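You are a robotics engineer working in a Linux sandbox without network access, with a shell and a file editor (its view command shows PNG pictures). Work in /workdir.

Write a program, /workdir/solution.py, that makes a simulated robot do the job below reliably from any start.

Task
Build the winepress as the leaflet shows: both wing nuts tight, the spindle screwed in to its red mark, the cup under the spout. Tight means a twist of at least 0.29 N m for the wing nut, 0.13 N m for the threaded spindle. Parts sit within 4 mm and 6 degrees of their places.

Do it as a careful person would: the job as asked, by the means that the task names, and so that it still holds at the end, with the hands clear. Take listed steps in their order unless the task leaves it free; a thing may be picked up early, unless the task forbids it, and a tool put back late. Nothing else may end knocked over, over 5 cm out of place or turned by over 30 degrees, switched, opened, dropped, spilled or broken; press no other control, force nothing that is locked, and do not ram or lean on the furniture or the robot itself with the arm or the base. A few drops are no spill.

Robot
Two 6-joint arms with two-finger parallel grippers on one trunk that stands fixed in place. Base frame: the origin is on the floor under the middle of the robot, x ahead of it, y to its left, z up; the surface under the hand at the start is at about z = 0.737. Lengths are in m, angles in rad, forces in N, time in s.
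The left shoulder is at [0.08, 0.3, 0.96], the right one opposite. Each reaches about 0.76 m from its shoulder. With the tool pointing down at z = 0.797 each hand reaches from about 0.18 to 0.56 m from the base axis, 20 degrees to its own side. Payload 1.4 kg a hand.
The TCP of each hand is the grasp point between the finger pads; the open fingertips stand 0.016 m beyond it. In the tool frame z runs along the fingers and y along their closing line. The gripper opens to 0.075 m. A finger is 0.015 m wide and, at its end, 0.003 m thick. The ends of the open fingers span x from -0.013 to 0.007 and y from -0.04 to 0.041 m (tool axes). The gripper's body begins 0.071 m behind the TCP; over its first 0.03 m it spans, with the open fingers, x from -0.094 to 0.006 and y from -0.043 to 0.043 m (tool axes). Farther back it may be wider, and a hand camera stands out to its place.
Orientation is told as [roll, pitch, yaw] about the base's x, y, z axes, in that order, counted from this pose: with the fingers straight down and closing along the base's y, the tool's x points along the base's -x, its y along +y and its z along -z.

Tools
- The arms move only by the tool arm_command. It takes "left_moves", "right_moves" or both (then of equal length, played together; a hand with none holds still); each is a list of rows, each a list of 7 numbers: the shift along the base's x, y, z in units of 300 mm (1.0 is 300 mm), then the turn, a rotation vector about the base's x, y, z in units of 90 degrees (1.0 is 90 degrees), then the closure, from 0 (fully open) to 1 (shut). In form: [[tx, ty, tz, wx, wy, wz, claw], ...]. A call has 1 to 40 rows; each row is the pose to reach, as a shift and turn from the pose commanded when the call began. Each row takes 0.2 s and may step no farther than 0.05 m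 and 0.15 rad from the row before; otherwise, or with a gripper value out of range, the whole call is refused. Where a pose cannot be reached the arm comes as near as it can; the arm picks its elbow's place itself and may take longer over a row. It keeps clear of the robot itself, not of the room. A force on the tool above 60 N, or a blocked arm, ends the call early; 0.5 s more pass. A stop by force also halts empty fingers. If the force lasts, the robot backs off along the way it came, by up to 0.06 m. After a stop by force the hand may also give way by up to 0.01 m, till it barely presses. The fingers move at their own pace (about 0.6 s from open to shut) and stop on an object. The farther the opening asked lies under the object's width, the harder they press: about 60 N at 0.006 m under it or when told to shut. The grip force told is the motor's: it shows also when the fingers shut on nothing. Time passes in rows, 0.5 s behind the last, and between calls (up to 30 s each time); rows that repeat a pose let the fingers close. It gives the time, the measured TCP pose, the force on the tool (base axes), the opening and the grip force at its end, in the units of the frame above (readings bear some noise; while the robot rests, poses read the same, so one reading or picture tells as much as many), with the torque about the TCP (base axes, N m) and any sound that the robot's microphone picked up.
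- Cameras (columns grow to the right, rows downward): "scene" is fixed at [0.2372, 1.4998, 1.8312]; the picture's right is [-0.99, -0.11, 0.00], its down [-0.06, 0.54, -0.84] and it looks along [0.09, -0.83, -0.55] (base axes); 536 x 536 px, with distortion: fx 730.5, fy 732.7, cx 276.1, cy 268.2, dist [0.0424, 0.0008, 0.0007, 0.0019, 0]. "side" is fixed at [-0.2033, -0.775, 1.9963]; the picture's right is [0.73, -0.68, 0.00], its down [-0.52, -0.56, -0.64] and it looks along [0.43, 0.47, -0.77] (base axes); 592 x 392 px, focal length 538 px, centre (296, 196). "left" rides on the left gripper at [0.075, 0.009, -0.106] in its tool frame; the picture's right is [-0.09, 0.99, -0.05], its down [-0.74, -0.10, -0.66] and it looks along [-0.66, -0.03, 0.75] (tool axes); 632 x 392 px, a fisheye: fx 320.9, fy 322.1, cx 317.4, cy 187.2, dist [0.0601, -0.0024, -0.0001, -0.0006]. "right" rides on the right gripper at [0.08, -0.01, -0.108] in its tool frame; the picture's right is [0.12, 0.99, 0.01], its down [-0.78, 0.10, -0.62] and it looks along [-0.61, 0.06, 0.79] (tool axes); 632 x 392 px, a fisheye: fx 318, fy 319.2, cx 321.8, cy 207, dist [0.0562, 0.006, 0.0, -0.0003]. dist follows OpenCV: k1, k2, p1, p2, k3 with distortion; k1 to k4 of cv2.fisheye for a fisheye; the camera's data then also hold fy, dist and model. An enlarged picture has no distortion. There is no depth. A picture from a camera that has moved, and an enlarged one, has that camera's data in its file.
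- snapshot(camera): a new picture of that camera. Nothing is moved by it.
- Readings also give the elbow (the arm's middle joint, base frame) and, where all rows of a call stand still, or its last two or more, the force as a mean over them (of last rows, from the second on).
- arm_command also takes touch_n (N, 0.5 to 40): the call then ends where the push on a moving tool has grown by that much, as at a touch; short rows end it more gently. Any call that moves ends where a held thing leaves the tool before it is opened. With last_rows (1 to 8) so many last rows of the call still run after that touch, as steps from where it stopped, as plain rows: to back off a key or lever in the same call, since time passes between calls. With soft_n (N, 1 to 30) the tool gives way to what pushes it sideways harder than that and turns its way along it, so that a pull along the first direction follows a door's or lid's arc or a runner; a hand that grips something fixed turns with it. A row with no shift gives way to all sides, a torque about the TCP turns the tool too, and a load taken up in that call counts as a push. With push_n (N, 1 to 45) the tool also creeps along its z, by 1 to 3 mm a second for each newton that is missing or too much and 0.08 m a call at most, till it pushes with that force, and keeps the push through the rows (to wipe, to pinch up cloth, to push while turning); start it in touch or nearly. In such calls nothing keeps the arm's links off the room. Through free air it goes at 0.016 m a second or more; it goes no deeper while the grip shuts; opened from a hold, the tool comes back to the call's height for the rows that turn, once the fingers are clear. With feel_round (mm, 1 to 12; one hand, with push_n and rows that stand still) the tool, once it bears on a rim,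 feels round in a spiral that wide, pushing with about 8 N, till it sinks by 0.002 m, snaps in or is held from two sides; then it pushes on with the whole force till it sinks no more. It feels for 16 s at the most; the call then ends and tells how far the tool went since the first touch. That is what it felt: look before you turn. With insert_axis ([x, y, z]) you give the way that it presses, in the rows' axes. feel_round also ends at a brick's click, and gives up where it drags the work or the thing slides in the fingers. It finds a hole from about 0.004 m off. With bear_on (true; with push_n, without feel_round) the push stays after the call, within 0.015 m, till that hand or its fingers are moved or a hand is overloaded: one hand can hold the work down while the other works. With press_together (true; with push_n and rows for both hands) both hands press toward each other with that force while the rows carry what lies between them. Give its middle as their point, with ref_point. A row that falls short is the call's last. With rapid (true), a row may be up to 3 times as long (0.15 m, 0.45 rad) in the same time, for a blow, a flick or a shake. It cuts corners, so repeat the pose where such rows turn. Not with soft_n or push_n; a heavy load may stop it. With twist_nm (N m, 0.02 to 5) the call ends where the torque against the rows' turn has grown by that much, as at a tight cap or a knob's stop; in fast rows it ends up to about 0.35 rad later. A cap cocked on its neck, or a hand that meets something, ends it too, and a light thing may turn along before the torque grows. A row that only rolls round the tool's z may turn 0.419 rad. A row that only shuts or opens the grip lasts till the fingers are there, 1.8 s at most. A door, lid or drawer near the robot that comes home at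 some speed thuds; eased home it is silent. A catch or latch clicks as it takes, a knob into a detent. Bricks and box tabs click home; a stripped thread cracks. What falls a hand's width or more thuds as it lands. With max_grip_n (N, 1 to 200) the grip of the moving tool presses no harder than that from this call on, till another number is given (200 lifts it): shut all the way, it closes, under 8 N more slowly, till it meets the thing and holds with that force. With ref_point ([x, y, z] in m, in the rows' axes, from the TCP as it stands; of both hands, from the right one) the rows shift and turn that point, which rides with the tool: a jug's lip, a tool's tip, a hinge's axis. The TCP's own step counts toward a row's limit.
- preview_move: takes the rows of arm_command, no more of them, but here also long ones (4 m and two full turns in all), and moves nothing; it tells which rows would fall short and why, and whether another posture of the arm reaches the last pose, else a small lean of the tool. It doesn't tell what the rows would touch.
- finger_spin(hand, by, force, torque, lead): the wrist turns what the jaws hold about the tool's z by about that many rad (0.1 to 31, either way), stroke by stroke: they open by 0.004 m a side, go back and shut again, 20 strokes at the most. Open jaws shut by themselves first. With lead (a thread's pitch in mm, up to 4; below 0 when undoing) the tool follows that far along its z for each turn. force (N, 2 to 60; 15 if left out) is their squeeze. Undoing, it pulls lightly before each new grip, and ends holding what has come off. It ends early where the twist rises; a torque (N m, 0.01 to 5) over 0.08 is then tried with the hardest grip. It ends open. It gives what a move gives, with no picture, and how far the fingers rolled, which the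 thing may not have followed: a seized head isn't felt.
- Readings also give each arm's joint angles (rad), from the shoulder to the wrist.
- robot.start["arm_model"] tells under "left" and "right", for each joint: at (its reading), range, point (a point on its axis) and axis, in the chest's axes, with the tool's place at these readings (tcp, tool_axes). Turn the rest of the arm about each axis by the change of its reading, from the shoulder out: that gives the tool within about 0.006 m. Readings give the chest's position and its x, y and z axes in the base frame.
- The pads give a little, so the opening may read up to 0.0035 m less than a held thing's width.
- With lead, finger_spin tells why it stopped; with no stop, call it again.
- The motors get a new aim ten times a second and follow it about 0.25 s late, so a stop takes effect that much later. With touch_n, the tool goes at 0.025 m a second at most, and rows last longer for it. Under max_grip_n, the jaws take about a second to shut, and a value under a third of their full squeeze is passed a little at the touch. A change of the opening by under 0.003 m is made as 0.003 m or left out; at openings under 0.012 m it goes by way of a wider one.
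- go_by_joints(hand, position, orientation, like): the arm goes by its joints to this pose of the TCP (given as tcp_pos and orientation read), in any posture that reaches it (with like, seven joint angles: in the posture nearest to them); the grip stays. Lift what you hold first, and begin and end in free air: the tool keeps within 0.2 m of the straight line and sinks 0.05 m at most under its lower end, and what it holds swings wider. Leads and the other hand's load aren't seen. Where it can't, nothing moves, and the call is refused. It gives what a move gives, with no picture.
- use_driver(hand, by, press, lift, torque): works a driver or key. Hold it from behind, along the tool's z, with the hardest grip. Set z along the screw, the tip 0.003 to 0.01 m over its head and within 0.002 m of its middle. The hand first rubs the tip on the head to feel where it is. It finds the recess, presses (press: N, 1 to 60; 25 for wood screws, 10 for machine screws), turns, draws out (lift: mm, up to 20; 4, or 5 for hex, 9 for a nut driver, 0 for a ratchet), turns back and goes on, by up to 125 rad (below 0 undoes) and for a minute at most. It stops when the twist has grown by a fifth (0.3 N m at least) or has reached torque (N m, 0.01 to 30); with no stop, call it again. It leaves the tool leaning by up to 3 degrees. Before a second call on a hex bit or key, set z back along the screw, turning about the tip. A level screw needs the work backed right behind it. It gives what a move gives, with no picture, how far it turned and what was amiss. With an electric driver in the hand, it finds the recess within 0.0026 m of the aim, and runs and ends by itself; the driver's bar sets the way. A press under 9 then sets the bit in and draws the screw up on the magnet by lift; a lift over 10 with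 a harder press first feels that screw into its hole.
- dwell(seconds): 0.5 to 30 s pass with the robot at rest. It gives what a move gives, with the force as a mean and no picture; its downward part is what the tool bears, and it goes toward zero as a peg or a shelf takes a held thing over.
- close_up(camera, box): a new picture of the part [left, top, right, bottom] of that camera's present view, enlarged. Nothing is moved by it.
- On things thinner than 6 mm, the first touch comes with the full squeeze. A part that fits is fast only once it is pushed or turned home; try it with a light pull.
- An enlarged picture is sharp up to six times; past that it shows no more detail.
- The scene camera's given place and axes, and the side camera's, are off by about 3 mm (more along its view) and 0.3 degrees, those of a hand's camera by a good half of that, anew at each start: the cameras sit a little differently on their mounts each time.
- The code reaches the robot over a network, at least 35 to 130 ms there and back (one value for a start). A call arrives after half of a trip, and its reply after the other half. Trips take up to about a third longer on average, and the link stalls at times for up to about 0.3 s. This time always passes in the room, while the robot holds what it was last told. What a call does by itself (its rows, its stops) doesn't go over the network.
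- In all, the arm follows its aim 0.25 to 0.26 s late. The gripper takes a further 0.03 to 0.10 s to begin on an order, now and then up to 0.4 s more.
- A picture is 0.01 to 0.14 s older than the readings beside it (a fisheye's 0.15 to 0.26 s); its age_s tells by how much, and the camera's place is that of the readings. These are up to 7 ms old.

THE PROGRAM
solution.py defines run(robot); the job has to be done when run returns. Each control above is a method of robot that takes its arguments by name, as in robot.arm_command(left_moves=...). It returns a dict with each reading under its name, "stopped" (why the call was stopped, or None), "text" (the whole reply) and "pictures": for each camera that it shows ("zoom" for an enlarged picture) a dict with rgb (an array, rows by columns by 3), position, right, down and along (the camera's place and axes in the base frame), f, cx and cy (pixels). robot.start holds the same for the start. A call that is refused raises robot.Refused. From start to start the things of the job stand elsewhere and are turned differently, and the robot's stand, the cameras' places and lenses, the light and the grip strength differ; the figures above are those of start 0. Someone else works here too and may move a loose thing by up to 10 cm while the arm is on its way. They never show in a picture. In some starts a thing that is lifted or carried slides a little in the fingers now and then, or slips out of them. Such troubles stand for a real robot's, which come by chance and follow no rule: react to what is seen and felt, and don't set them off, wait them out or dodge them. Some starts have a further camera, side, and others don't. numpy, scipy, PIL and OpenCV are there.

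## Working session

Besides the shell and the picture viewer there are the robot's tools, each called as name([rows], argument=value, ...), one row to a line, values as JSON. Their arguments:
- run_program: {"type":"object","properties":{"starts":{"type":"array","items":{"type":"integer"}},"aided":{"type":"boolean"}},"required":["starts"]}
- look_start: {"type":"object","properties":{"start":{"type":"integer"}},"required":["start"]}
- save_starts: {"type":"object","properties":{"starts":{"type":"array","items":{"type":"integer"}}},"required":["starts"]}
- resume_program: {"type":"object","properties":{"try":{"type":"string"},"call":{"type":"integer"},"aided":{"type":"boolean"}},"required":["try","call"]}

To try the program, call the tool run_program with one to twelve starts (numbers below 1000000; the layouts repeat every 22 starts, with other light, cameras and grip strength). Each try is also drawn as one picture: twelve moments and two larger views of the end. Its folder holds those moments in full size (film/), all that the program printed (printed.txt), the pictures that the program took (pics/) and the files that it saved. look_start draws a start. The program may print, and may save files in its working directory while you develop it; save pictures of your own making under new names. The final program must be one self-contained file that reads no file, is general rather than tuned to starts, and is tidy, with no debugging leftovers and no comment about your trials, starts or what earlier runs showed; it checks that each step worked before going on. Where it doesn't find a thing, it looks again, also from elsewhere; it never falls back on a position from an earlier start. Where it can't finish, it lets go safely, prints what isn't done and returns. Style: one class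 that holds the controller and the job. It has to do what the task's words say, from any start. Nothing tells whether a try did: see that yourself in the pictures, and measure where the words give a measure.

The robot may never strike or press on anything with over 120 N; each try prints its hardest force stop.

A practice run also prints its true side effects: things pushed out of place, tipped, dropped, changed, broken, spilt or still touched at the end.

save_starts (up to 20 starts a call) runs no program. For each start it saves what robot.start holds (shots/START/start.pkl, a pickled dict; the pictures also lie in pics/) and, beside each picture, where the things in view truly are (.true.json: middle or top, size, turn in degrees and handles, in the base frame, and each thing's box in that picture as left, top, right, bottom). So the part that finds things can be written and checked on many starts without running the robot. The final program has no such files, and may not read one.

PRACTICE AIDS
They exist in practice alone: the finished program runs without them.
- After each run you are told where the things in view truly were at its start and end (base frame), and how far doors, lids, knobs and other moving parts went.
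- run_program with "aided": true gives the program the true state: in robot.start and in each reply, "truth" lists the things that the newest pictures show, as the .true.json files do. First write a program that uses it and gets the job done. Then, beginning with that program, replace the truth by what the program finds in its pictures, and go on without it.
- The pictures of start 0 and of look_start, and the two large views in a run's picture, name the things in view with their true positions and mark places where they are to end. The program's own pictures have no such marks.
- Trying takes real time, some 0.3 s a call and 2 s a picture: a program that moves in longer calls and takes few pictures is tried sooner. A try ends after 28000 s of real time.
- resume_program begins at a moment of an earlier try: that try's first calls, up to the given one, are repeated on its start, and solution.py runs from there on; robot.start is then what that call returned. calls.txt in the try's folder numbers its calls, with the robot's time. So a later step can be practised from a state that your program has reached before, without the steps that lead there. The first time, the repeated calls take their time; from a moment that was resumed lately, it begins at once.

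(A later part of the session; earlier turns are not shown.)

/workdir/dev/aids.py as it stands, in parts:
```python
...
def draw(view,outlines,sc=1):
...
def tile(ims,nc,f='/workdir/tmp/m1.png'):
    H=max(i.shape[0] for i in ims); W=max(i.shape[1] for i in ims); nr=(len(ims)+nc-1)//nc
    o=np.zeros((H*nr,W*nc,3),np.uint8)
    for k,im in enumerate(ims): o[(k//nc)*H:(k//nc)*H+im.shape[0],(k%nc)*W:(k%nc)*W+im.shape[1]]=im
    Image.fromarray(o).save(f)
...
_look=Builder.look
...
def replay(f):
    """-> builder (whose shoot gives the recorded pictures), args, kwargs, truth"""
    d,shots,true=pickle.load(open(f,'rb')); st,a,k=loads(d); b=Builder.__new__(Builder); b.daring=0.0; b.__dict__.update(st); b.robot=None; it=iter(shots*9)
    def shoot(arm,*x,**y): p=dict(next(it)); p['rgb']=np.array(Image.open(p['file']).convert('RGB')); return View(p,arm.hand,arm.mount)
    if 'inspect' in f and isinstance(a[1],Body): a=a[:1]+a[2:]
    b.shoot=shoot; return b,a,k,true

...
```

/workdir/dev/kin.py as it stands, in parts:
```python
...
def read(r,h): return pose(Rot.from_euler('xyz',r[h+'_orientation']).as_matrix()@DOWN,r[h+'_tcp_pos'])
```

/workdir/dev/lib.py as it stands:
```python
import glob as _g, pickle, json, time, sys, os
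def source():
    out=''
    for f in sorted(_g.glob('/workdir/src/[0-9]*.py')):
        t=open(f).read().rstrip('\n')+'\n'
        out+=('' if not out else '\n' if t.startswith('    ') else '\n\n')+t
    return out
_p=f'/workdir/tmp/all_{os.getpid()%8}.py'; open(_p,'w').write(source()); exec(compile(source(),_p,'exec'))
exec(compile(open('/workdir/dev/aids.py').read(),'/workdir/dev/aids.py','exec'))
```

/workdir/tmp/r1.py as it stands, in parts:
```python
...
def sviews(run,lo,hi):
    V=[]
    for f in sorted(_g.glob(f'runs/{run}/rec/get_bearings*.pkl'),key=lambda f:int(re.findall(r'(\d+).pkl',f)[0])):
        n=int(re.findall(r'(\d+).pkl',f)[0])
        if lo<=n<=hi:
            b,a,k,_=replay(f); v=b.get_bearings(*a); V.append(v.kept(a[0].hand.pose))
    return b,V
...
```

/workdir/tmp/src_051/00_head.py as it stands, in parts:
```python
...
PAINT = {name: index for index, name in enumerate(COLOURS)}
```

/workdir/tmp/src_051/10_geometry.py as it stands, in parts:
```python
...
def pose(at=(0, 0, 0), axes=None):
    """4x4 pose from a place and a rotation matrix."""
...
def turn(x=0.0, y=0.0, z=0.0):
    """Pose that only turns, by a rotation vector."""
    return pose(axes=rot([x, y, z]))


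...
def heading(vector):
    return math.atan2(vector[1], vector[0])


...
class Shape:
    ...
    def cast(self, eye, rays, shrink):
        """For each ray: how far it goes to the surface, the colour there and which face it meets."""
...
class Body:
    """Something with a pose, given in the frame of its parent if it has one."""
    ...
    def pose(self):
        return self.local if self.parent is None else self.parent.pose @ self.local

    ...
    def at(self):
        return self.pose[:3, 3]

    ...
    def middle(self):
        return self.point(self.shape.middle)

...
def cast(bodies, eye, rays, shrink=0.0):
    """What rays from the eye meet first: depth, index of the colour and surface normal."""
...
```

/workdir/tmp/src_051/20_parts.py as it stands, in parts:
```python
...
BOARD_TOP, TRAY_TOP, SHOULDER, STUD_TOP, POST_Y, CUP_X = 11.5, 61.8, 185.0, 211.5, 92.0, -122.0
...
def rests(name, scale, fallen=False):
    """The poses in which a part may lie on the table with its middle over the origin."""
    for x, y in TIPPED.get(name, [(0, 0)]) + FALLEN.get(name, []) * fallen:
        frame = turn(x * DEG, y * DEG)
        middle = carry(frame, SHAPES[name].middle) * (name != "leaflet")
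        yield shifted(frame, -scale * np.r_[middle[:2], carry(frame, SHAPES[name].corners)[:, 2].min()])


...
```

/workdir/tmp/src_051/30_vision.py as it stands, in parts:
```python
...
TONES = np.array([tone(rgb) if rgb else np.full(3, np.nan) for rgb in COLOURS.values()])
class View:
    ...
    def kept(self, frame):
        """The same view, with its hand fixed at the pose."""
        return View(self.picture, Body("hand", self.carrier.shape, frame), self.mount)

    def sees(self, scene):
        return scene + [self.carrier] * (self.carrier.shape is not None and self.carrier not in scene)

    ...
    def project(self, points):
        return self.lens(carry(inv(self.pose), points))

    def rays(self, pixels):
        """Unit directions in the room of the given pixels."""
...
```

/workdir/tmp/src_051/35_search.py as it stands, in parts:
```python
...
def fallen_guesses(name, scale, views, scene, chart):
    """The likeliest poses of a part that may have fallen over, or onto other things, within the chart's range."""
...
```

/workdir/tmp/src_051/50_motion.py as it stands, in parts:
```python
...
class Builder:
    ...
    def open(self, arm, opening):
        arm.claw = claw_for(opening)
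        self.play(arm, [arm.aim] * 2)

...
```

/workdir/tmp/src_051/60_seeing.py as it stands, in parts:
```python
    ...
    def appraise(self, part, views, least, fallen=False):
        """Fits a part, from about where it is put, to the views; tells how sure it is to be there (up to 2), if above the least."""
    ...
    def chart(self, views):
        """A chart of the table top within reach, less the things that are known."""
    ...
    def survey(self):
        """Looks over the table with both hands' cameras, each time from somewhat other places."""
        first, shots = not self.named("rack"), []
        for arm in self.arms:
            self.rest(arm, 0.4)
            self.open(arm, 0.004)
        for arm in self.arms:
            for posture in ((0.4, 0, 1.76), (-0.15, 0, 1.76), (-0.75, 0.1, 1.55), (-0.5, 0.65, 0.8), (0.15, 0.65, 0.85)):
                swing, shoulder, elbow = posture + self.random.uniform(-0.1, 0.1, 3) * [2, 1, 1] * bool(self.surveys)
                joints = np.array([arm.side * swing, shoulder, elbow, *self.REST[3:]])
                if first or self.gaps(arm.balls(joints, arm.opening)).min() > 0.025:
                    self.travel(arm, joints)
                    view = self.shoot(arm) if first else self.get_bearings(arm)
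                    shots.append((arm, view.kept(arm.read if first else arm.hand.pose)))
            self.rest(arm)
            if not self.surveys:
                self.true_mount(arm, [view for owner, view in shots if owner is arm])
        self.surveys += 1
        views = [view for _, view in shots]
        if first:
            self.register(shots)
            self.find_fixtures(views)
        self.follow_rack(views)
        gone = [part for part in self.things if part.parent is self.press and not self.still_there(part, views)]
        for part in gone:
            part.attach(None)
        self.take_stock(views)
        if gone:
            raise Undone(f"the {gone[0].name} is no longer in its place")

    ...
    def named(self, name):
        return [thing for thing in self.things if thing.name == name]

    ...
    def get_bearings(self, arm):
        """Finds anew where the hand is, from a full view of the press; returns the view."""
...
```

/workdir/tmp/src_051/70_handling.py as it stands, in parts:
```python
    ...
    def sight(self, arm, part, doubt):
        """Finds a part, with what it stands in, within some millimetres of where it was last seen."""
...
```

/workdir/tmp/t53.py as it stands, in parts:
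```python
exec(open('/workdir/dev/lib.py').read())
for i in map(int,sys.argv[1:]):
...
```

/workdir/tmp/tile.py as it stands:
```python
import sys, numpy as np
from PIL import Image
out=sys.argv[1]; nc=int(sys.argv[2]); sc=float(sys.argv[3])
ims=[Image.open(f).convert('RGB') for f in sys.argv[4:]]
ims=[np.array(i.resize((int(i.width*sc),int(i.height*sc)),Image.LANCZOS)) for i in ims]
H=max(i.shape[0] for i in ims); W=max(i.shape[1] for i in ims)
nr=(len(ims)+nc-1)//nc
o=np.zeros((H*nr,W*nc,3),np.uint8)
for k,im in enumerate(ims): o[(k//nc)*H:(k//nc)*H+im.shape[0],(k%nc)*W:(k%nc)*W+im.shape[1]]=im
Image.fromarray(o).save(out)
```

```bash
cd /workdir; cat > tmp/u1.py <<'E'
exec(open('/workdir/dev/lib.py').read())
os.chdir('/workdir/tmp')
ims=[]
for n in (739,1161,1194):
    b,a,k,t=replay(f'/workdir/runs/051_start58/rec/sight{n}.pkl')
    arm,part,d=a
    print(part.pose.round(3))
    outs=[]
    def lk(views,doubts,marks=(),reach=0.005,sure=0.45):
        r=_look(b,views,doubts,marks,reach,sure); outs.append((views,b.outlines)); print(r,b.tries); return r
    b.look=lk
    try: b.sight(*a)
    except Failed as e: print(e)
    v=outs[0][0][0]; u=v.project(part.middle).astype(int)
    for o in (outs[0][1],[]):
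        im=draw(v,o,5); ims.append(im[(u[1]-35)*5:(u[1]+35)*5,(u[0]-55)*5:(u[0]+55)*5])
tile(ims,2)
E
python3 tmp/u1.py
```

```text
[[-0.91  0.18  0.36  0.39]
 [ 0.41  0.4   0.82 -0.26]
 [ 0.    0.9  -0.44  0.75]
 [ 0.    0.    0.    1.  ]]
0.35640764533227814 [(36, 51), (24, 49), (15, 45)]
the wing nut is not where it was
[[-0.92  0.17  0.35  0.39]
 [ 0.4   0.4   0.83 -0.26]
 [ 0.    0.9  -0.44  0.75]
 [ 0.    0.    0.    1.  ]]
0.36251621794061345 [(36, 49), (29, 47), (14, 44)]
the wing nut is not where it was
[[-0.92  0.17  0.35  0.39]
 [ 0.39  0.4   0.83 -0.26]
 [ 0.    0.9  -0.44  0.75]
 [ 0.    0.    0.    1.  ]]
0.40897505113661853 [(41, 54), (41, 54), (41, 54)]
the wing nut is not where it was
```

View /workdir/tmp/m1.png

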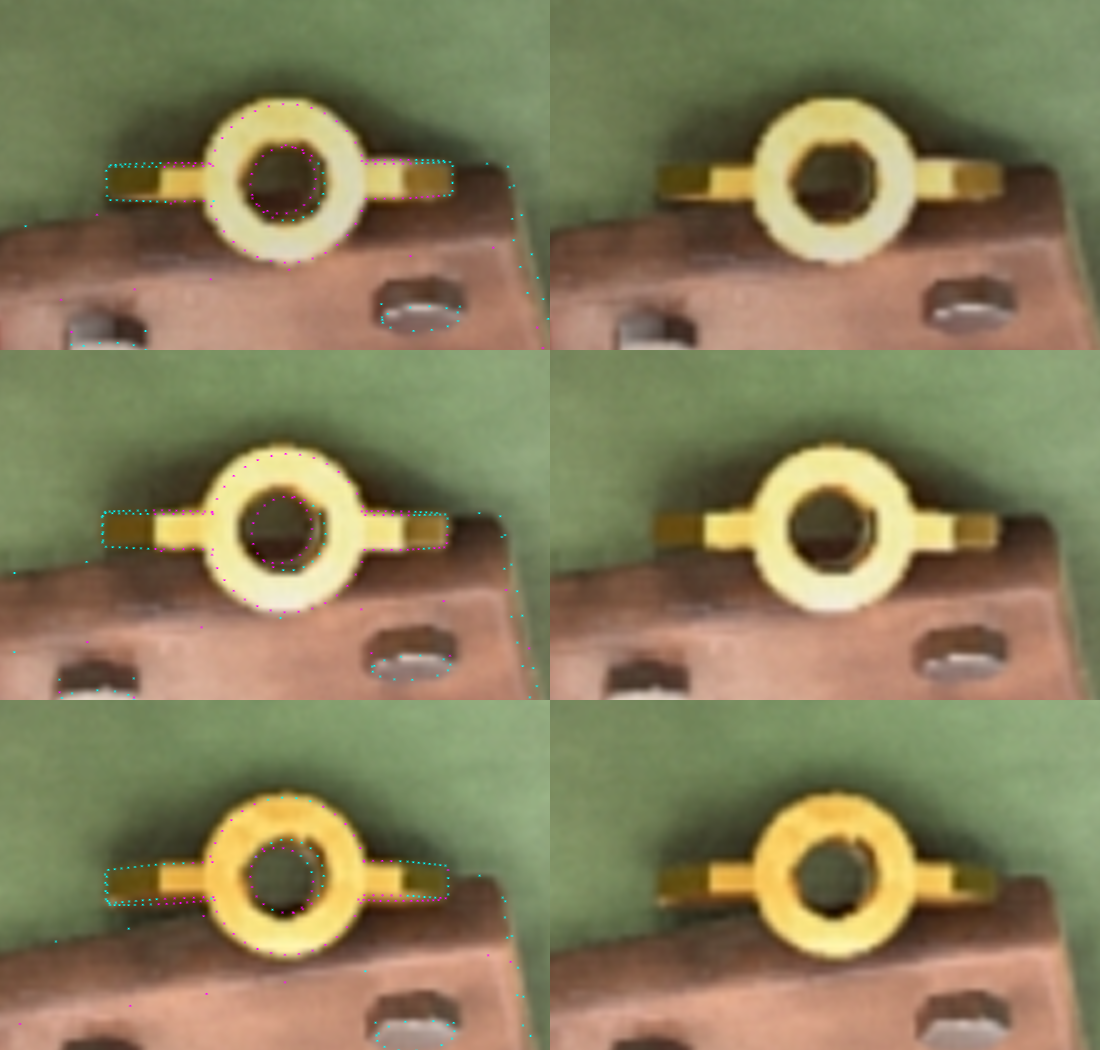

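```bash
cd /workdir
bash dev/fl.sh 051_start46 6 | cut -c1-260 | head -60; cat src/35_search.py; cat src/90_job.py
```

```text
  look226 l[-0.8 -0.5 0.1|0.1 -0.2 0.0] stav[0.0 0.0 0.0|0.0 0.0 0.0] rack[1.0 -0.3 -0.0|0.1 0.1 -0.1] 65/65
closed 9.7 10.5 [0.7 0.5 -0.5|0.1 -0.1 -0.0]
  look231 l[0.0 0.0 0.0|0.0 0.0 0.0] stav[0.6 -1.1 -0.3|-0.6 -0.3 0.2] 69/69
in hand [0.9 0.1 -0.1|0.1 -0.3 -0.6]
  [233 heard: thud stopped in row 16 (left hand): the held thing left the tool; =m]
travel: the stave slipped out of the fingers
Trying to set stave 4: the stave slipped out of the fingers.
--
  look612 r[0.9 0.5 0.7|-0.0 0.1 0.0] stav[-0.0 0.2 0.9|-0.0 0.4 0.1] 68/61
seat [0.4 -0.3 0.9|0.2 -0.1 0.0]
## set stave 9 real 1550: call 612 t=815.8
stave 0.81 0.77 [0.48, 0.022, 0.75]; plan stave -; 4.1 right 70 46 0;
  look622 r[1.6 0.0 0.4|-0.0 0.2 -0.3] stav[-0.5 0.2 1.6|0.2 0.5 0.0] 45/56 30/55 30/54
  look624 r[0.5 0.1 0.4|-0.1 -0.0 -0.0] stav[-0.2 0.1 1.9|0.5 1.0 0.0] 36/56 23/54 26/55
Trying to set stave 10: the stave is not where it was.
--
## FAIL: call 624 t=854.5
70 59 67 48 62 60 66 63 64 63 58 top ring 1.6 0 [0.726, -0.375, 0.74]; beam 1.5 0 [0.364, -0.289, 0.745]; plate 1.46 0 [0.63, 0.362, 0.763]; block 1.66 0 [0.356, -0.484, 0.752]; stave 0.86 0
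Trying to set stave 10: the stave is not seen from nearby.
--
## FAIL: call 654 t=934.6
72 55 64 55 61 62 57 58 68 62 61 top ring 1.6 0 [0.725, -0.374, 0.74]; beam 1.48 0 [0.364, -0.289, 0.745]; plate 1.51 0 [0.631, 0.361, 0.763]; block 1.65 0 [0.356, -0.485, 0.752]; wing nut 1
## FAIL: call 680 t=979.3
70 56 72 55 67 60 60 65 67 59 57 top ring 1.6 0 [0.726, -0.374, 0.74]; beam 1.5 0 [0.364, -0.289, 0.745]; plate 1.52 0 [0.631, 0.361, 0.763]; block 1.67 0 [0.356, -0.484, 0.752]; stave 0.75 
Trying to set stave 10: the stave is not seen from nearby.
--
class Surplus:
    """What a view shows beyond a known scene: edges, by their doubled direction, and the colours of a missing part."""

    def __init__(self, view, scene, shape):
        self.view, size = view, tuple(view.size)
        coarse = np.stack(np.mgrid[:view.size[1] // 4, :view.size[0] // 4][::-1], -1) * 4 + 1.5
        depth, paint, normal = [image.reshape(*coarse.shape[:2], -1) for image in
                                cast(view.sees(scene), view.eye, view.rays(coarse.reshape(-1, 2)))]
        depth = np.minimum(depth, 2).astype(np.float32)
        steps = cv2.morphologyEx(np.dstack([30 * depth, paint + normal]), cv2.MORPH_GRADIENT, np.ones((3, 3)))
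        plain = cv2.resize((steps.max(-1) < 0.7).astype(np.float32), size)[..., None]
        down, right = np.gradient(np.log(view.rgb + 10), axis=(0, 1))
        edges = np.stack([right ** 2 - down ** 2, 2 * right * down, right ** 2 + down ** 2], -1).sum(2)
        change = view.tones - cv2.resize(np.nan_to_num(TONES[paint[..., 0]]), size)
        light = np.median(change[cv2.resize(depth, size) < 1], 0)
        own = np.min([norm(view.tones - light - TONES[colour], axis=-1) for colour in set(shape.colours)], 0)
        colour = np.clip((norm(change - light, axis=-1) - own) / 0.4, -0.5, 0.5) * np.exp(-(own / 0.5) ** 2)
        self.image = np.dstack([edges[..., :2] / (edges[..., 2:] + 0.05 ** 2) * (0.35 + 0.65 * plain),
                                0.4 * colour, cv2.resize(depth, size)]).astype(np.float32)

    def scores(self, frames, edges, blur):
        """For a part with these edges (m) at each of the frames: the evidence for it, and the weight of that."""
        image = np.dstack([cv2.GaussianBlur(self.image[..., :3], (0, 0), blur), self.image[..., 3]])
        frames, result = (inv(self.view.pose) @ frames).astype(np.float32), np.zeros((2, len(frames)))
        shown = self.view.inside(self.view.lens(frames[:, :3, 3]))
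        if shown.any():
            axes = frames[shown, :3, :3].transpose(0, 2, 1)
            points = edges[:, :3] @ axes + frames[shown, None, :3, 3]
            pixels, far = self.view.lens(points), norm(points, axis=-1)
            x, y = np.moveaxis(self.view.lens(points + edges[:, 3:] @ axes) - pixels, -1, 0)
            cosine, sine, colour, depth = np.moveaxis(self.view.sample(pixels, image), -1, 0)
            weight = (far < depth + 0.01) * self.view.inside(pixels) * np.minimum(0.35 / far, 1) ** 2
            worth = colour - (cosine * (x * x - y * y) + sine * 2 * x * y) / (x * x + y * y + 1e-3)
            result[:, shown] = (worth * weight).mean(1), weight.mean(1)
        return result


def bedded(part, places, ground, random):
    """Poses in which a part, turned at random, comes to lie at the places; ground tells the height under points."""
    tips = [turn(*angle * DEG * way) for way in np.r_[np.eye(2), -np.eye(2)] for angle in (0, 7, 14, 21, 30, 42)]
    frames = np.array([tip @ shifted(part.pose, -part.middle) for tip in tips])
    skins = np.array([part.skin(frame)[::len(part.shape.skin) // 40 + 1] for frame in frames], np.float32)
    spins = np.tile(np.eye(4), (len(places), 1, 1))
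    spins[:, :3, :3] = Rotation.from_rotvec(random.uniform(0, 2 * PI, (len(places), 1)) * UP).as_matrix()
    under = ground(skins[0] @ spins[:, :3, :3].transpose(0, 2, 1) + places[:, None])
    heights = (under[:, None] - skins[..., 2]).max(-1).reshape(len(places), 4, -1)
    heights[..., 1:] += np.cumsum(np.diff(heights) > 0, -1)  # it tips only as far as that lowers it
    heights = heights.reshape(len(places), -1)
    spins[:, :3, 3] = np.c_[places[:, :2], heights.min(1)]
    return spins @ frames[heights.argmin(1)]


def fallen_guesses(name, scale, views, scene, chart):
    """The likeliest poses of a part that may have fallen over, or onto other things, within the chart's range."""
    random, shape = np.random.default_rng(0), SHAPES[name]
    cells, heights = chart.places[chart.range], chart.places[..., 2].astype(np.float32)
    depth = cast(scene, cells[0] + 20 * UP, unit(cells - cells[0] - 20 * UP))[0]
    heights[chart.range] += np.maximum(norm(cells - cells[0] - 20 * UP, axis=1) - depth, 0)
    raised = cv2.blur(heights, (2 * int(shape.radius * scale / chart.CELL),) * 2)[chart.range] > cells[0, 2] + 1e-4
    cells, heights = cells[raised | (name in FALLEN)], cv2.erode(heights, np.ones((2, 2)))
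    if not len(cells):
        return []

    def ground(points):
        return heights.take(np.round((points[..., :2] - chart.CORNER) / chart.CELL).astype(int) @ [chart.COUNTS[1], 1], mode="clip")

    def ranked(frames, count, blur):
        edges = (scale * shape.edges[np.linspace(0, len(shape.edges) - 1, count).astype(int)]).astype(np.float32)
        evidence, weight = sum(surplus.scores(frames, edges, blur) for surplus in surpluses)
        return frames[np.argsort(-evidence / (weight + 1.5))]

    surpluses, kept = [Surplus(view, scene, shape) for view in views], []
    for rest in rests(name, scale, True):
        for some in np.array_split(np.tile(cells, (10, 1)), len(cells) // 2000 + 1):
            frames = bedded(Body(name, shape, rest, scale=scale), some + random.normal(0, 0.001, some.shape), ground, random)
            kept.append(ranked(frames, 24, 2.5)[:len(frames) // 300 + 10])
    frames, found = np.vstack(kept), []
    for wide in (1.0, 0.7, 0.4):
        steps = [pose(random.normal(0, 0.002 * wide, 3), rot(random.normal(0, 0.07 * wide, 3))) for _ in range(15)]
        steps = pose(scale * shape.middle) @ np.array(steps + [np.eye(4)]) @ pose(-scale * shape.middle)
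        frames = ranked((frames[:2000, None] @ steps).reshape(-1, 4, 4), 48, 0.5 + 1.5 * wide)[:int(1000 * wide)]
    while len(frames) and len(found) < 8:
        found.append(frames[0])
        frames = frames[norm((frames - frames[0]) @ np.r_[scale * shape.middle, 1], axis=1) > 0.005]
    return found
    # ------------------------------------------------------------ the job

    def install(self, parts, *path):
        """Puts one of the parts into the press along a path of frames, unless one sits there already; returns that part."""
        seat = path[-1]
        part = next((part for part in parts if self.sits(part, seat, 3.2 + 4 * self.daring)), None)
        if not part:
            move, path = self.retake(parts[0], path) or (self.fetch(parts, path), path)
            self.put(move.arm, [Body("gate", None, gate.local @ move.end, gate.parent) for gate in path])
            part = move.part
        part.attach(self.press)
        if part.name not in THREADS:
            play = np.array([1, 1, 0, 0, 0, 1]) * (part.name not in ("beam", "stave"))
            part.local = inv(self.press.pose) @ nudged(seat.pose, play * self.misplacement(part, seat))
        return part

    def fitted(self, name):
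        return [part for part in self.named(name) if part.parent is self.press]

    def set_foot_ring(self):
        self.install(self.loose("foot ring"), *[self.press.spot(0, 0, z, PI / 2) for z in (STUD_TOP, CONE_TOP, TRAY_TOP)])

    def set_stave(self, number):
        """Fills a slot, the far ones first; if that takes a grip for which the rack leaves no room, by way of a nearer slot."""
        foot = self.fitted("foot ring")[0]
        slot, *others = [[foot.spot(*slot_frame(k)[:2, 3], z, k * 36 * DEG) for z in (FOOT_HEIGHT, SLOT_FLOOR)]
                         for k in (5, 4, 6, 3, 7, 2, 8, 1, 9, 0)[number:]]
        if self.standing_in(slot):
            return
        parked = [stave for other in others for stave in self.standing_in(other)]
        staves = parked if len(parked) == 1 else self.loose("stave")
        ends = self.ways_to_seat(staves[0], slot)
        least, relay = self.plan(staves, ends).strain, None
        for other in others * bool(least > 3.5 and not parked):
            onward = self.ways_to_lift(staves[0], other[1].pose, ends)
            if onward:
                strain = (min(onward[way][0] + ends[way][0] for way in onward)
                          + self.plan(staves, self.ways_to_seat(staves[0], other)).strain)
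                least, relay = (strain, other) if strain < least else (least, relay)
        self.install([self.install(staves, *relay)] if relay else staves, *slot)

    def standing_in(self, slot):
        """The stave in a slot, as a list; it is taken to stand square there."""
        staves = [stave for stave in self.named("stave") if norm(stave.middle - slot[1].point(stave.shape.middle)) < 0.006]
        for stave in staves:
            stave.parent, stave.local = self.press, inv(self.press.pose) @ slot[1].pose
        return staves

    def set_top_ring(self):
        self.install(self.loose("top ring"), *[self.press.spot(0, 0, z, PI / 2) for z in (STAVE_TOP, STAVE_TOP - GROOVE)])

    def set_plate(self):
        """Lowers the plate through both rings, and sees whether it has pushed the upper one aside."""
        top, foot = self.fitted("top ring")[0], self.fitted("foot ring")[0]
        self.install(self.loose("plate"), top.spot(0, 0, TOP_HEIGHT), foot.spot(0, 0, FOOT_HEIGHT), self.press.spot(0, 0, TRAY_TOP, PI / 2))
        self.inspect(self.arms[0], {top: level_spread(top, 1.5, 0.3, 0.05)})

    def set_beam(self):
        self.install(self.loose("beam"), *[self.press.spot(0, 0, z, PI / 2) for z in (STUD_TOP, SHOULDER)])

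    def set_screw(self, name, y, top, taken, home):
        """Starts a threaded part, unless it is on its thread already, and screws it home."""
        top, taken, home = [self.press.spot(0, y, z) for z in (top, taken, home)]
        started = [part for part in self.named(name) if part.parent in (None, self.press) and self.on_thread(part, top)]
        part = started[0] if started else self.install(self.loose(name), top, taken)
        if part not in self.tight:
            self.tighten(part, home)

    def set_nut(self, side):
        self.set_screw("wing nut", side * POST_Y, STUD_TOP, STUD_TOP - 6, SHOULDER + BEAM_HEIGHT)

    def set_spindle(self):
        bush = SHOULDER + BUSH_TOP
        self.set_screw("spindle", 0, bush, bush - 10, bush - RED_MARK)

    def set_cup(self):
        self.install(self.loose("cup"), *[self.press.spot(x, 0, BOARD_TOP) for x in (CUP_X - 24, CUP_X)])

    def steps(self):
        return [("find the parts", self.survey), ("set the foot ring", self.set_foot_ring),
                *[(f"set stave {k + 1}", functools.partial(self.set_stave, k)) for k in range(10)],
                ("look over the staves", self.survey), ("set the top ring", self.set_top_ring),
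                ("set the plate", self.set_plate), ("keep the top ring centred", self.set_top_ring), ("set the beam", self.set_beam),
                ("tighten the left wing nut", lambda: self.set_nut(1)), ("tighten the right wing nut", lambda: self.set_nut(-1)),
                ("screw in the spindle", self.set_spindle), ("set the cup", self.set_cup),
                ("look over the finished press", self.survey)]

    def withdraw(self):
        """Lays down what a hand holds, and takes both hands clear."""
        for arm in sorted(self.arms, key=lambda arm: (bool(arm.held), arm.hand.at[2])):
            self.mishaps[arm, arm.grip] += 1
            if arm.held:
                self.lay_aside(arm)
            elif arm.grips or arm.squeeze > 3:
                self.open(arm, arm.opening + 0.014)
            self.rest(arm, 0.4)
            if not arm.held:
                arm.grip = None
                arm.anchor()

    def build(self):
        """Takes the steps in their order; after a setback it withdraws, looks over the table and tries again."""
        steps, number, setbacks, upset = self.steps(), 0, collections.Counter(), False
        while number < len(steps) and setbacks[number] < 8:
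            what, step = steps[number]
            try:
                if upset:
                    self.withdraw()
                    if step != self.survey:
                        self.survey()
                step()
                self.note("DONE", what)
                number, upset, self.daring = number + 1, False, 0.0
            except Exception as trouble:  # whatever went wrong, a held part has to be laid down safely
                print(f"Trying to {what}: {trouble}.")
                if not isinstance(trouble, Failed): __import__("traceback").print_exc(file=__import__("sys").stdout)  # dev
                setbacks[number] += 1
                number, upset = (1, False) if isinstance(trouble, Undone) else (number, True)
        if steps[number:]:
            with contextlib.suppress(Failed, self.robot.Refused):
                self.withdraw()
            print("Not done: " + ", ".join(what for what, _ in steps[number:]) + ".")


def run(robot):
    Builder(robot).build()
```

```bash
cd /workdir; ls runs/051_start46/rec | grep -E "^p6[1-5]" | tr '\n' ' '; python3 tmp/tile.py tmp/a.jpg 2 1 runs/051_start46/look622.jpg runs/051_start46/look624.jpg runs/051_start46/rec/p61[3-9].png
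```

```text
p611.png p612.png p615.png p617.png p622.png p624.png p63.png p630.png p632.png p634.png p636.png p638.png p64.png p641.png p643.png p645.png p647.png p649.png p652.png p654.png 
```

View /workdir/tmp/a.jpg

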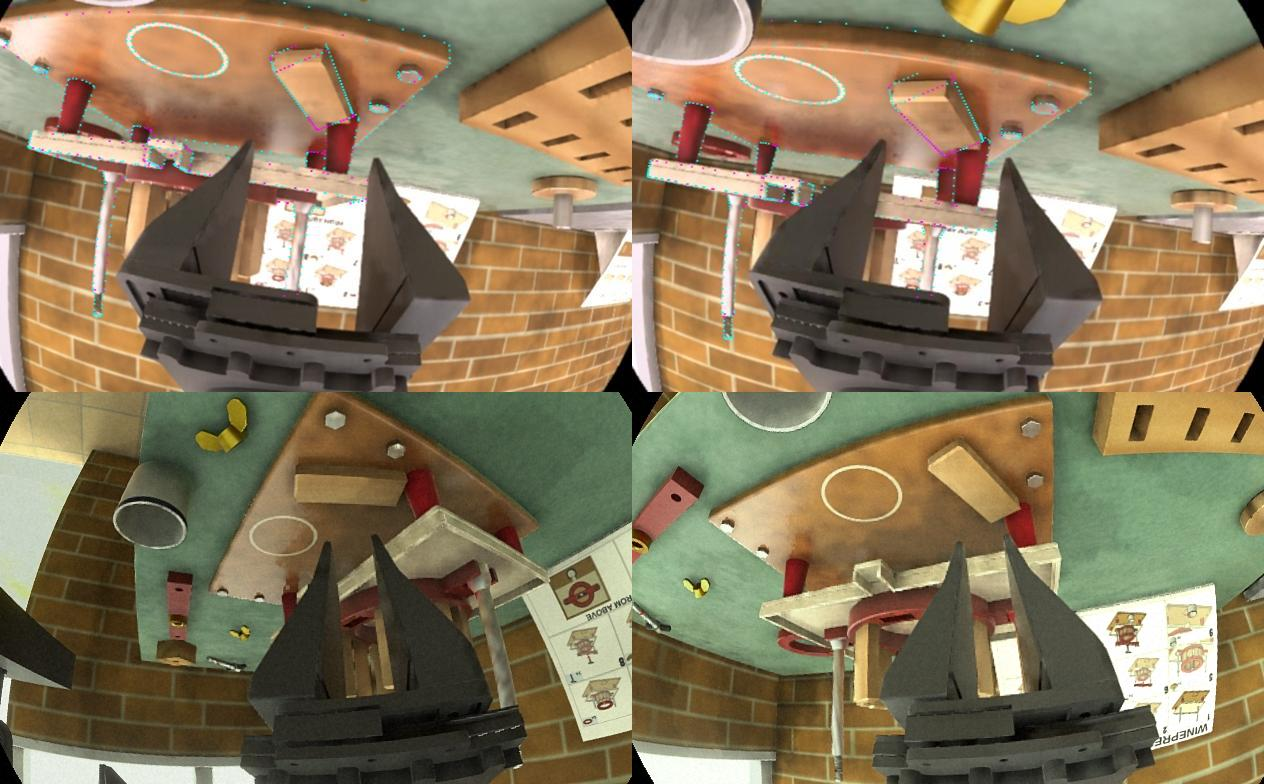

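```bash
cd /workdir; sed -n 1,23p src/00_head.py; grep -n "COLOURS" -A8 src/10_geometry.py | head -24; grep -n "class Body" -A75 src/10_geometry.py | cut -c1-170; cat tmp/t7.py | head -50
```

```text
"""Builds the winepress."""
import collections
import contextlib
import dataclasses
import functools
import itertools
import math

import cv2
import numpy as np
from numpy.linalg import norm
from scipy.linalg import block_diag
from scipy.spatial.transform import Rotation

PI, DEG, MM = math.pi, math.pi / 180, 1e-3
UP = np.array([0.0, 0.0, 1.0])

# Typical colours of the materials; None where it depends on what lies behind.
COLOURS = {"unknown": None, "steel": (140, 137, 125), "green": (122, 143, 109), "red": (140, 50, 46),
           "mark": (200, 70, 45), "beech": (175, 140, 92), "rack": (160, 124, 74), "board": (140, 110, 70),
           "cream": (197, 192, 172), "enamel": (120, 119, 109), "brass": (150, 120, 38), "black": (58, 57, 55),
           "paper": (206, 202, 190), "dark": (62, 61, 57)}
PAINT = {name: index for index, name in enumerate(COLOURS)}
198:class Body:
199-    """Something with a pose, given in the frame of its parent if it has one."""
200-
201-    def __init__(self, name, shape=None, local=None, parent=None, scale=MM):
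202-        self.name, self.shape, self.parent, self.scale = name, shape, parent, scale
203-        self.local = np.eye(4) if local is None else local
204-
205-    @property
206-    def pose(self):
207-        return self.local if self.parent is None else self.parent.pose @ self.local
208-
209-    @property
210-    def at(self):
211-        return self.pose[:3, 3]
212-
213-    @property
214-    def middle(self):
215-        return self.point(self.shape.middle)
216-
217-    @property
218-    def radius(self):
219-        return self.shape.radius * self.scale
220-
221-    def point(self, millimetres):
222-        return carry(self.pose, np.asarray(millimetres) * self.scale)
223-
224-    def spot(self, x, y, z, yaw=0.0):
225-        """A frame that is fixed to the body, at a place given in its millimetres."""
226-        return Body("spot", None, pose(np.array([x, y, z]) * self.scale) @ turn(z=yaw), self)
227-
228-    def attach(self, parent):
229-        """Changes the parent and keeps the place."""
230-        self.local = self.pose if parent is None else inv(parent.pose) @ self.pose
231-        self.parent = parent
232-
233-    def skin(self, frame):
234-        """Points all over the body, if it stood at the frame."""
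235-        return carry(frame, self.shape.skin * self.scale)
236-
237-    def distance(self, points, within=0.06):
238-        """How far points are from the body; beyond the given distance only from the box around it."""
239-        local = carry(inv(self.pose), points) / self.scale
240-        result = np.maximum(self.shape.low - local, local - self.shape.high).max(1)
241-        near = result * self.scale < within
242-        if near.any():
243-            result[near] = self.shape.distance(local[near])
244-        return result * self.scale
245-
246-
247-def cast(bodies, eye, rays, shrink=0.0):
248-    """What rays from the eye meet first: depth, index of the colour and surface normal."""
249-    depth, colour, normal = np.full(len(rays), np.inf), np.zeros(len(rays), int), np.zeros((len(rays), 3))
250-    for body in bodies:
251-        aimed = np.flatnonzero(norm(np.cross(rays, body.middle - eye), axis=1) < body.radius)
252-        if len(aimed):
253-            frame = body.pose
254-            far, paint, facing = body.shape.cast(carry(inv(frame), eye) / body.scale,
255-                                                 rays[aimed] @ frame[:3, :3], shrink)
256-            first = far * body.scale < depth[aimed]
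257-            depth[aimed[first]], colour[aimed[first]] = far[first] * body.scale, paint[first]
258-            normal[aimed[first]] = facing[first] @ frame[:3, :3].T
259-    return depth, colour, normal
exec(open('/workdir/dev/lib.py').read())
for f in sys.argv[1:]:
    d,at,V,true=pickle.load(open(f'runs/042_start{f}.pkl','rb')); b=Builder.__new__(Builder); b.__dict__.update(loads(d)); b.robot=None; b.surveys=2; b.misses=[]
    V=[View(p,Body('hand',b.arms[0].hand.shape,h),m) for p,h,m in V]; N=[]; Builder.note=lambda s,*a,**k: N.append(a)
    T=np.array([t['centre'] for t in true if 'stave' in t['name']]); rack=b.named('rack')[0]; fs=[]
    while len(b.named('stave'))<10:
        ch=b.chart(V); ch.range&=norm(ch.places-at,axis=-1)<0.25
        p=b.find('stave',V,ch,[rack.spot(*x).pose for x in RACK_PLACES],0.8)
        if not p: break
        e=T-p.middle; e=e[norm(e,axis=1).argmin()]; fs.append((p,N[-1][1],e))
    for s in b.named('stave'): b.things.remove(s)
    foot=b.named('foot ring')[0]; foot.parent,foot.local=b.press,b.press.spot(0,0,TRAY_TOP,PI/2).local; b.things.remove(b.named('cup')[0])
    b.things+=[Body('stave',SHAPES['stave'],foot.local@foot.spot(*slot_frame(k)[:3,3],k*36*DEG).local,b.press,b.scale) for k in range(1,10)]
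    slot=[foot.spot(*slot_frame(0)[:2,3],z,0) for z in (FOOT_HEIGHT,SLOT_FLOOR)]
    for p,s,e in fs:
        b.things.append(p); ends=b.ways_to_seat(p,slot); m=b.plan([p],ends); dt=b.detour(p,ends); arm=b.arms[0]
        print(f,s,'err',(e/MM).round(),'z',round((p.middle-b.table.at)[2]/MM),'up',p.pose[2,:3].round(1),f'{m.strain:.1f} {dt.strain:.1f}',[round(b.strain(arm,[b.vantage(arm,p,a)],0.004),1) for a in (-.4,.4)]); b.things.remove(p)
```

```bash
cd /workdir; cat > tmp/u2.py <<'E'
exec(open('/workdir/dev/lib.py').read())
os.chdir('/workdir/tmp')
names=['green','red','beech','rack','board','cream','brass']
ALL=[]
for run in sorted(_g.glob('/workdir/runs/05[01]_*')+_g.glob('/workdir/runs/049_*')):
    fs=sorted(_g.glob(run+'/rec/get_bearings*.pkl'),key=lambda f:int(f.split('bearings')[1][:-4]))
    rows=[];vals=[]
    fs=fs[:24:2]
    for i,f in enumerate(fs):
        b,a,k,t=replay(f); v=b.get_bearings(a[0])
        co=np.stack(np.mgrid[2:v.size[1]:4,2:v.size[0]:4][::-1],-1)
        p=cast(v.sees(b.scene),v.eye,v.rays(co.reshape(-1,2)))[1].reshape(co.shape[:2])
        T=v.tones[2::4,2::4]
        for j,n in enumerate(names):
            m=cv2.erode((p==PAINT[n]).astype(np.uint8),np.ones((2,2)))>0
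            if m.sum()>6:
                r=np.zeros(len(names)+len(fs)); r[j]=1; r[len(names)+i]=1; rows.append(r); vals.append(np.median(T[m],0)-TONES[PAINT[n]])
    if not rows: continue
    r=np.zeros(len(names)+len(fs)); r[2]=10; rows.append(r); vals.append(np.zeros(3))
    x=np.linalg.lstsq(np.array(rows),np.array(vals),rcond=None)[0][:len(names)]; ALL.append(x)
    print(run[-2:],' '.join(f'{n[:3]}{(100*y).round().astype(int).tolist()}'.replace(' ','') for n,y in zip(names,x) if n!='beech'))
print(np.mean(ALL,0).T,np.std(ALL,0).T,sep='\n')
E
python3 tmp/u2.py
```

```text
29 gre[-8,1,1] red[-1,6,3] rac[-4,7,4] boa[11,-8,10] cre[8,9,2] bra[8,22,-3]
30 gre[2,0,-3] red[-15,-5,-1] rac[-2,-2,-3] boa[3,20,-4] cre[4,10,-3] bra[-3,-14,3]
32 gre[-1,6,-5] red[-16,20,-4] rac[2,0,1] boa[7,-6,1] cre[8,8,-5] bra[-6,-33,12]
39 gre[0,5,-2] red[-16,6,6] rac[-1,1,7] boa[0,-2,7] cre[6,9,-2] bra[4,-8,4]
32 gre[0,6,-4] red[-18,16,-3] rac[2,0,1] boa[8,-5,-1] cre[8,9,-6] bra[2,-24,4]
33 gre[8,-6,-1] red[-16,-12,7] rac[-1,5,-4] boa[3,20,-3] cre[4,8,0] bra[-5,-21,9]
40 gre[5,-6,5] red[-14,16,-4] rac[-2,-9,4] boa[-8,-3,8] cre[3,2,0] bra[-1,-15,3]
41 gre[3,9,-5] red[-30,25,-3] rac[-4,17,-7] boa[4,9,-3] cre[6,14,-10] bra[0,11,-10]
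46 gre[1,-3,1] red[-27,-2,2] rac[2,3,-2] boa[4,-3,6] cre[5,9,-4] bra[-7,-13,0]
53 gre[1,8,2] red[-22,13,-2] rac[1,-7,-2] boa[14,13,-2] cre[11,17,-6] bra[4,-17,-8]
54 gre[3,-5,4] red[-7,8,0] rac[2,-9,5] boa[1,-17,8] cre[4,-2,4] bra[0,-6,-5]
55 gre[-2,3,4] red[-22,10,7] rac[-4,-6,10] boa[-4,3,12] cre[0,14,0] bra[3,-16,6]
56 gre[4,7,5] red[-6,-5,9] rac[-3,-9,9] boa[-2,18,11] cre[3,11,6] bra[8,-10,-2]
58 gre[2,6,-5] red[-5,-15,1] rac[7,-10,-2] boa[4,-18,1] cre[8,2,-7] bra[5,-20,3]
60 gre[1,-11,6] red[-43,-15,15] rac[-5,-1,12] boa[-5,15,7] cre[-1,1,5] bra[-5,-32,12]
62 gre[-1,3,1] red[-7,24,3] rac[-1,6,6] boa[-2,16,6] cre[2,10,2] bra[-1,-36,7]
[[ 0.01 -0.17  0.   -0.01  0.02  0.05  0.  ]
 [ 0.01  0.06  0.   -0.01  0.03  0.08 -0.15]
 [ 0.    0.02  0.    0.02  0.04 -0.02  0.02]]
[[0.03 0.1  0.   0.03 0.06 0.03 0.05]
 [0.06 0.13 0.   0.07 0.12 0.05 0.15]
 [0.04 0.05 0.   0.05 0.05 0.04 0.06]]
```

```bash
cd /workdir; cat > tmp/u3.py <<'E'
exec(open('/workdir/dev/lib.py').read())
os.chdir('/workdir/tmp')
def views(run,ns):
    V=[]
    for n in ns:
        b,a,k,t=replay(f'/workdir/runs/{run}/rec/get_bearings{n}.pkl'); V.append(b.get_bearings(a[0]).kept(a[0].hand.pose))
    return b,V
ims=[]
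for ns in ((615,617),(630,632,634,636,638,641,643,645,647,649),(652,654)):
    b,V=views('051_start46',ns)
    st=[s for s in b.named('stave') if s.parent is not b.press]
    for s in st: b.things.remove(s)
    s=st[0]; print(s.middle*1e3,s.pose[2],b.table.at[2]*1e3,b.scale)
    R=list(rests('stave',b.scale))[0]; 
    f=pose(np.r_[s.middle[:2],b.table.at[2]+BOARD_TOP*b.scale])@turn(z=heading(s.pose[:3,2])-heading(R[:3,2]))@R
    for fallen in (False,True):
        p=Body('stave',s.shape,f,scale=b.scale); print(fallen,round(b.appraise(p,V,0.5,fallen),2),np.round(b.detail,2),p.middle*1e3,p.pose[2])
    ch=b.chart(V); ch.range&=norm((ch.places-s.middle)[...,:2],axis=-1)<0.13
    t0=time.time(); G=fallen_guesses('stave',b.scale,V,b.scene,ch); print(time.time()-t0)
    for g in G:
        p=Body('stave',s.shape,g,scale=b.scale); m=p.middle*1e3; u=p.pose[2,:3]; print('  ',m,u,round(b.appraise(p,V,0.5,True),2),np.round(b.detail,2),p.middle*1e3,p.pose[2,:3])
E
python3 tmp/u3.py
```

```text
[478.94  20.38 750.39] [-0.42 -0.91 -0.03  0.75] 732.5327627876472 0.0010506555196290526
False 0.98 [0.29 0.68 1.  ] [482.26  19.75 749.81] [0.   1.   0.   0.75]
True 0.94 [0.26 0.68 0.88] [481.55  20.16 749.54] [0.01 1.   0.02 0.75]
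1.5835511684417725
   [478.83  22.57 752.11] [-0.76 -0.65  0.  ] 0.8 [0.26 0.55 0.92] [480.05  21.65 752.07] [-0.57 -0.82 -0.01]
   [474.58  19.48 751.78] [-0.67 -0.75  0.01] 0.77 [0.19 0.58 0.93] [478.72  21.35 752.08] [-0.52 -0.85 -0.02]
   [478.68  26.71 755.2 ] [-0.76 -0.64 -0.05] 0.82 [0.32 0.49 0.96] [480.77  22.04 752.15] [-0.73 -0.69 -0.04]
   [472.74  23.8  754.52] [-0.67 -0.75 -0.01] 0.77 [0.19 0.58 0.94] [478.45  21.78 752.76] [-0.52 -0.85 -0.01]
   [458.37  48.09 768.89] [-0.1  -0.67  0.73] 0.19 [-0.17  0.36  0.88] [457.91  46.71 767.05] [-0.22 -0.66  0.72]
[476.26  21.06 750.36] [-0.42 -0.91 -0.02  0.75] 732.5327627876472 0.0010506555196290526
False 1.03 [0.42 0.61 0.99] [480.88  20.   749.99] [-0.    1.   -0.    0.75]
True 1.01 [0.43 0.68 0.71] [480.47  19.94 749.64] [ 0.    1.   -0.01  0.75]
5.967866897583008
   [478.67  22.39 750.34] [-0.57 -0.82  0.02] 1.02 [0.45 0.57 0.96] [479.28  21.11 752.34] [-0.48 -0.88 -0.01]
   [475.85  18.21 750.34] [-0.57 -0.82  0.02] 1.04 [0.5  0.55 0.92] [478.82  21.27 750.93] [-0.44 -0.9  -0.02]
   [473.57  21.98 753.61] [0.   1.   0.05] 0.89 [0.28 0.61 1.  ] [481.02  20.04 749.66] [ 0.01  1.   -0.  ]
   [477.02  24.68 756.59] [-0.83 -0.55  0.08] 0.89 [0.41 0.48 0.99] [476.72  24.7  759.04] [-0.89 -0.45 -0.  ]
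   [480.9   14.07 746.91] [-0.69 -0.72  0.01] 0.97 [0.45 0.51 0.82] [480.57  18.6  748.74] [-0.48 -0.88 -0.04]
[478.51  22.43 750.4 ] [-0.42 -0.91 -0.02  0.75] 732.5327627876472 0.0010506555196290526
False 0.97 [0.29 0.68 1.  ] [482.2   19.76 749.82] [0.   1.   0.   0.75]
True 0.84 [0.22 0.7  0.71] [480.73  19.8  749.38] [ 0.01  1.   -0.01  0.75]
1.5344133377075195
   [476.99  19.09 750.79] [-0.66 -0.75  0.02] 0.74 [0.15 0.59 0.92] [479.07  20.9  751.25] [-0.54 -0.84 -0.02]
   [479.32  26.31 754.81] [-0.71 -0.7  -0.08] 0.89 [0.3  0.59 0.92] [480.3   21.72 752.08] [-0.57 -0.82 -0.03]
   [472.14  17.61 750.38] [-0.59 -0.8   0.07] 0.64 [0.11 0.53 0.95] [475.98  20.34 751.7 ] [-0.53 -0.85 -0.  ]
   [481.73  22.41 751.07] [-0.77 -0.64 -0.01] 0.85 [0.29 0.57 0.85] [480.75  20.73 750.56] [-0.6  -0.8  -0.06]
   [478.1   29.53 758.53] [-0.79 -0.61 -0.11] 0.78 [0.33 0.44 0.92] [480.1   24.23 754.41] [-0.75 -0.66 -0.05]
   [474.33  23.23 753.08] [-0.7  -0.71  0.01] 0.83 [0.23 0.59 0.92] [479.75  21.54 751.9 ] [-0.57 -0.82 -0.02]
   [428.04  34.93 745.68] [-0.84 -0.54  0.02] 0.0 [0.23 0.59 0.92] [428.99  38.73 743.3 ] [-0.84 -0.54  0.01]
   [433.52  11.04 752.34] [-0.81 -0.58 -0.03] 0.36 [0.01 0.34 0.88] [434.21   8.61 750.3 ] [-0.78 -0.62 -0.05]
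```

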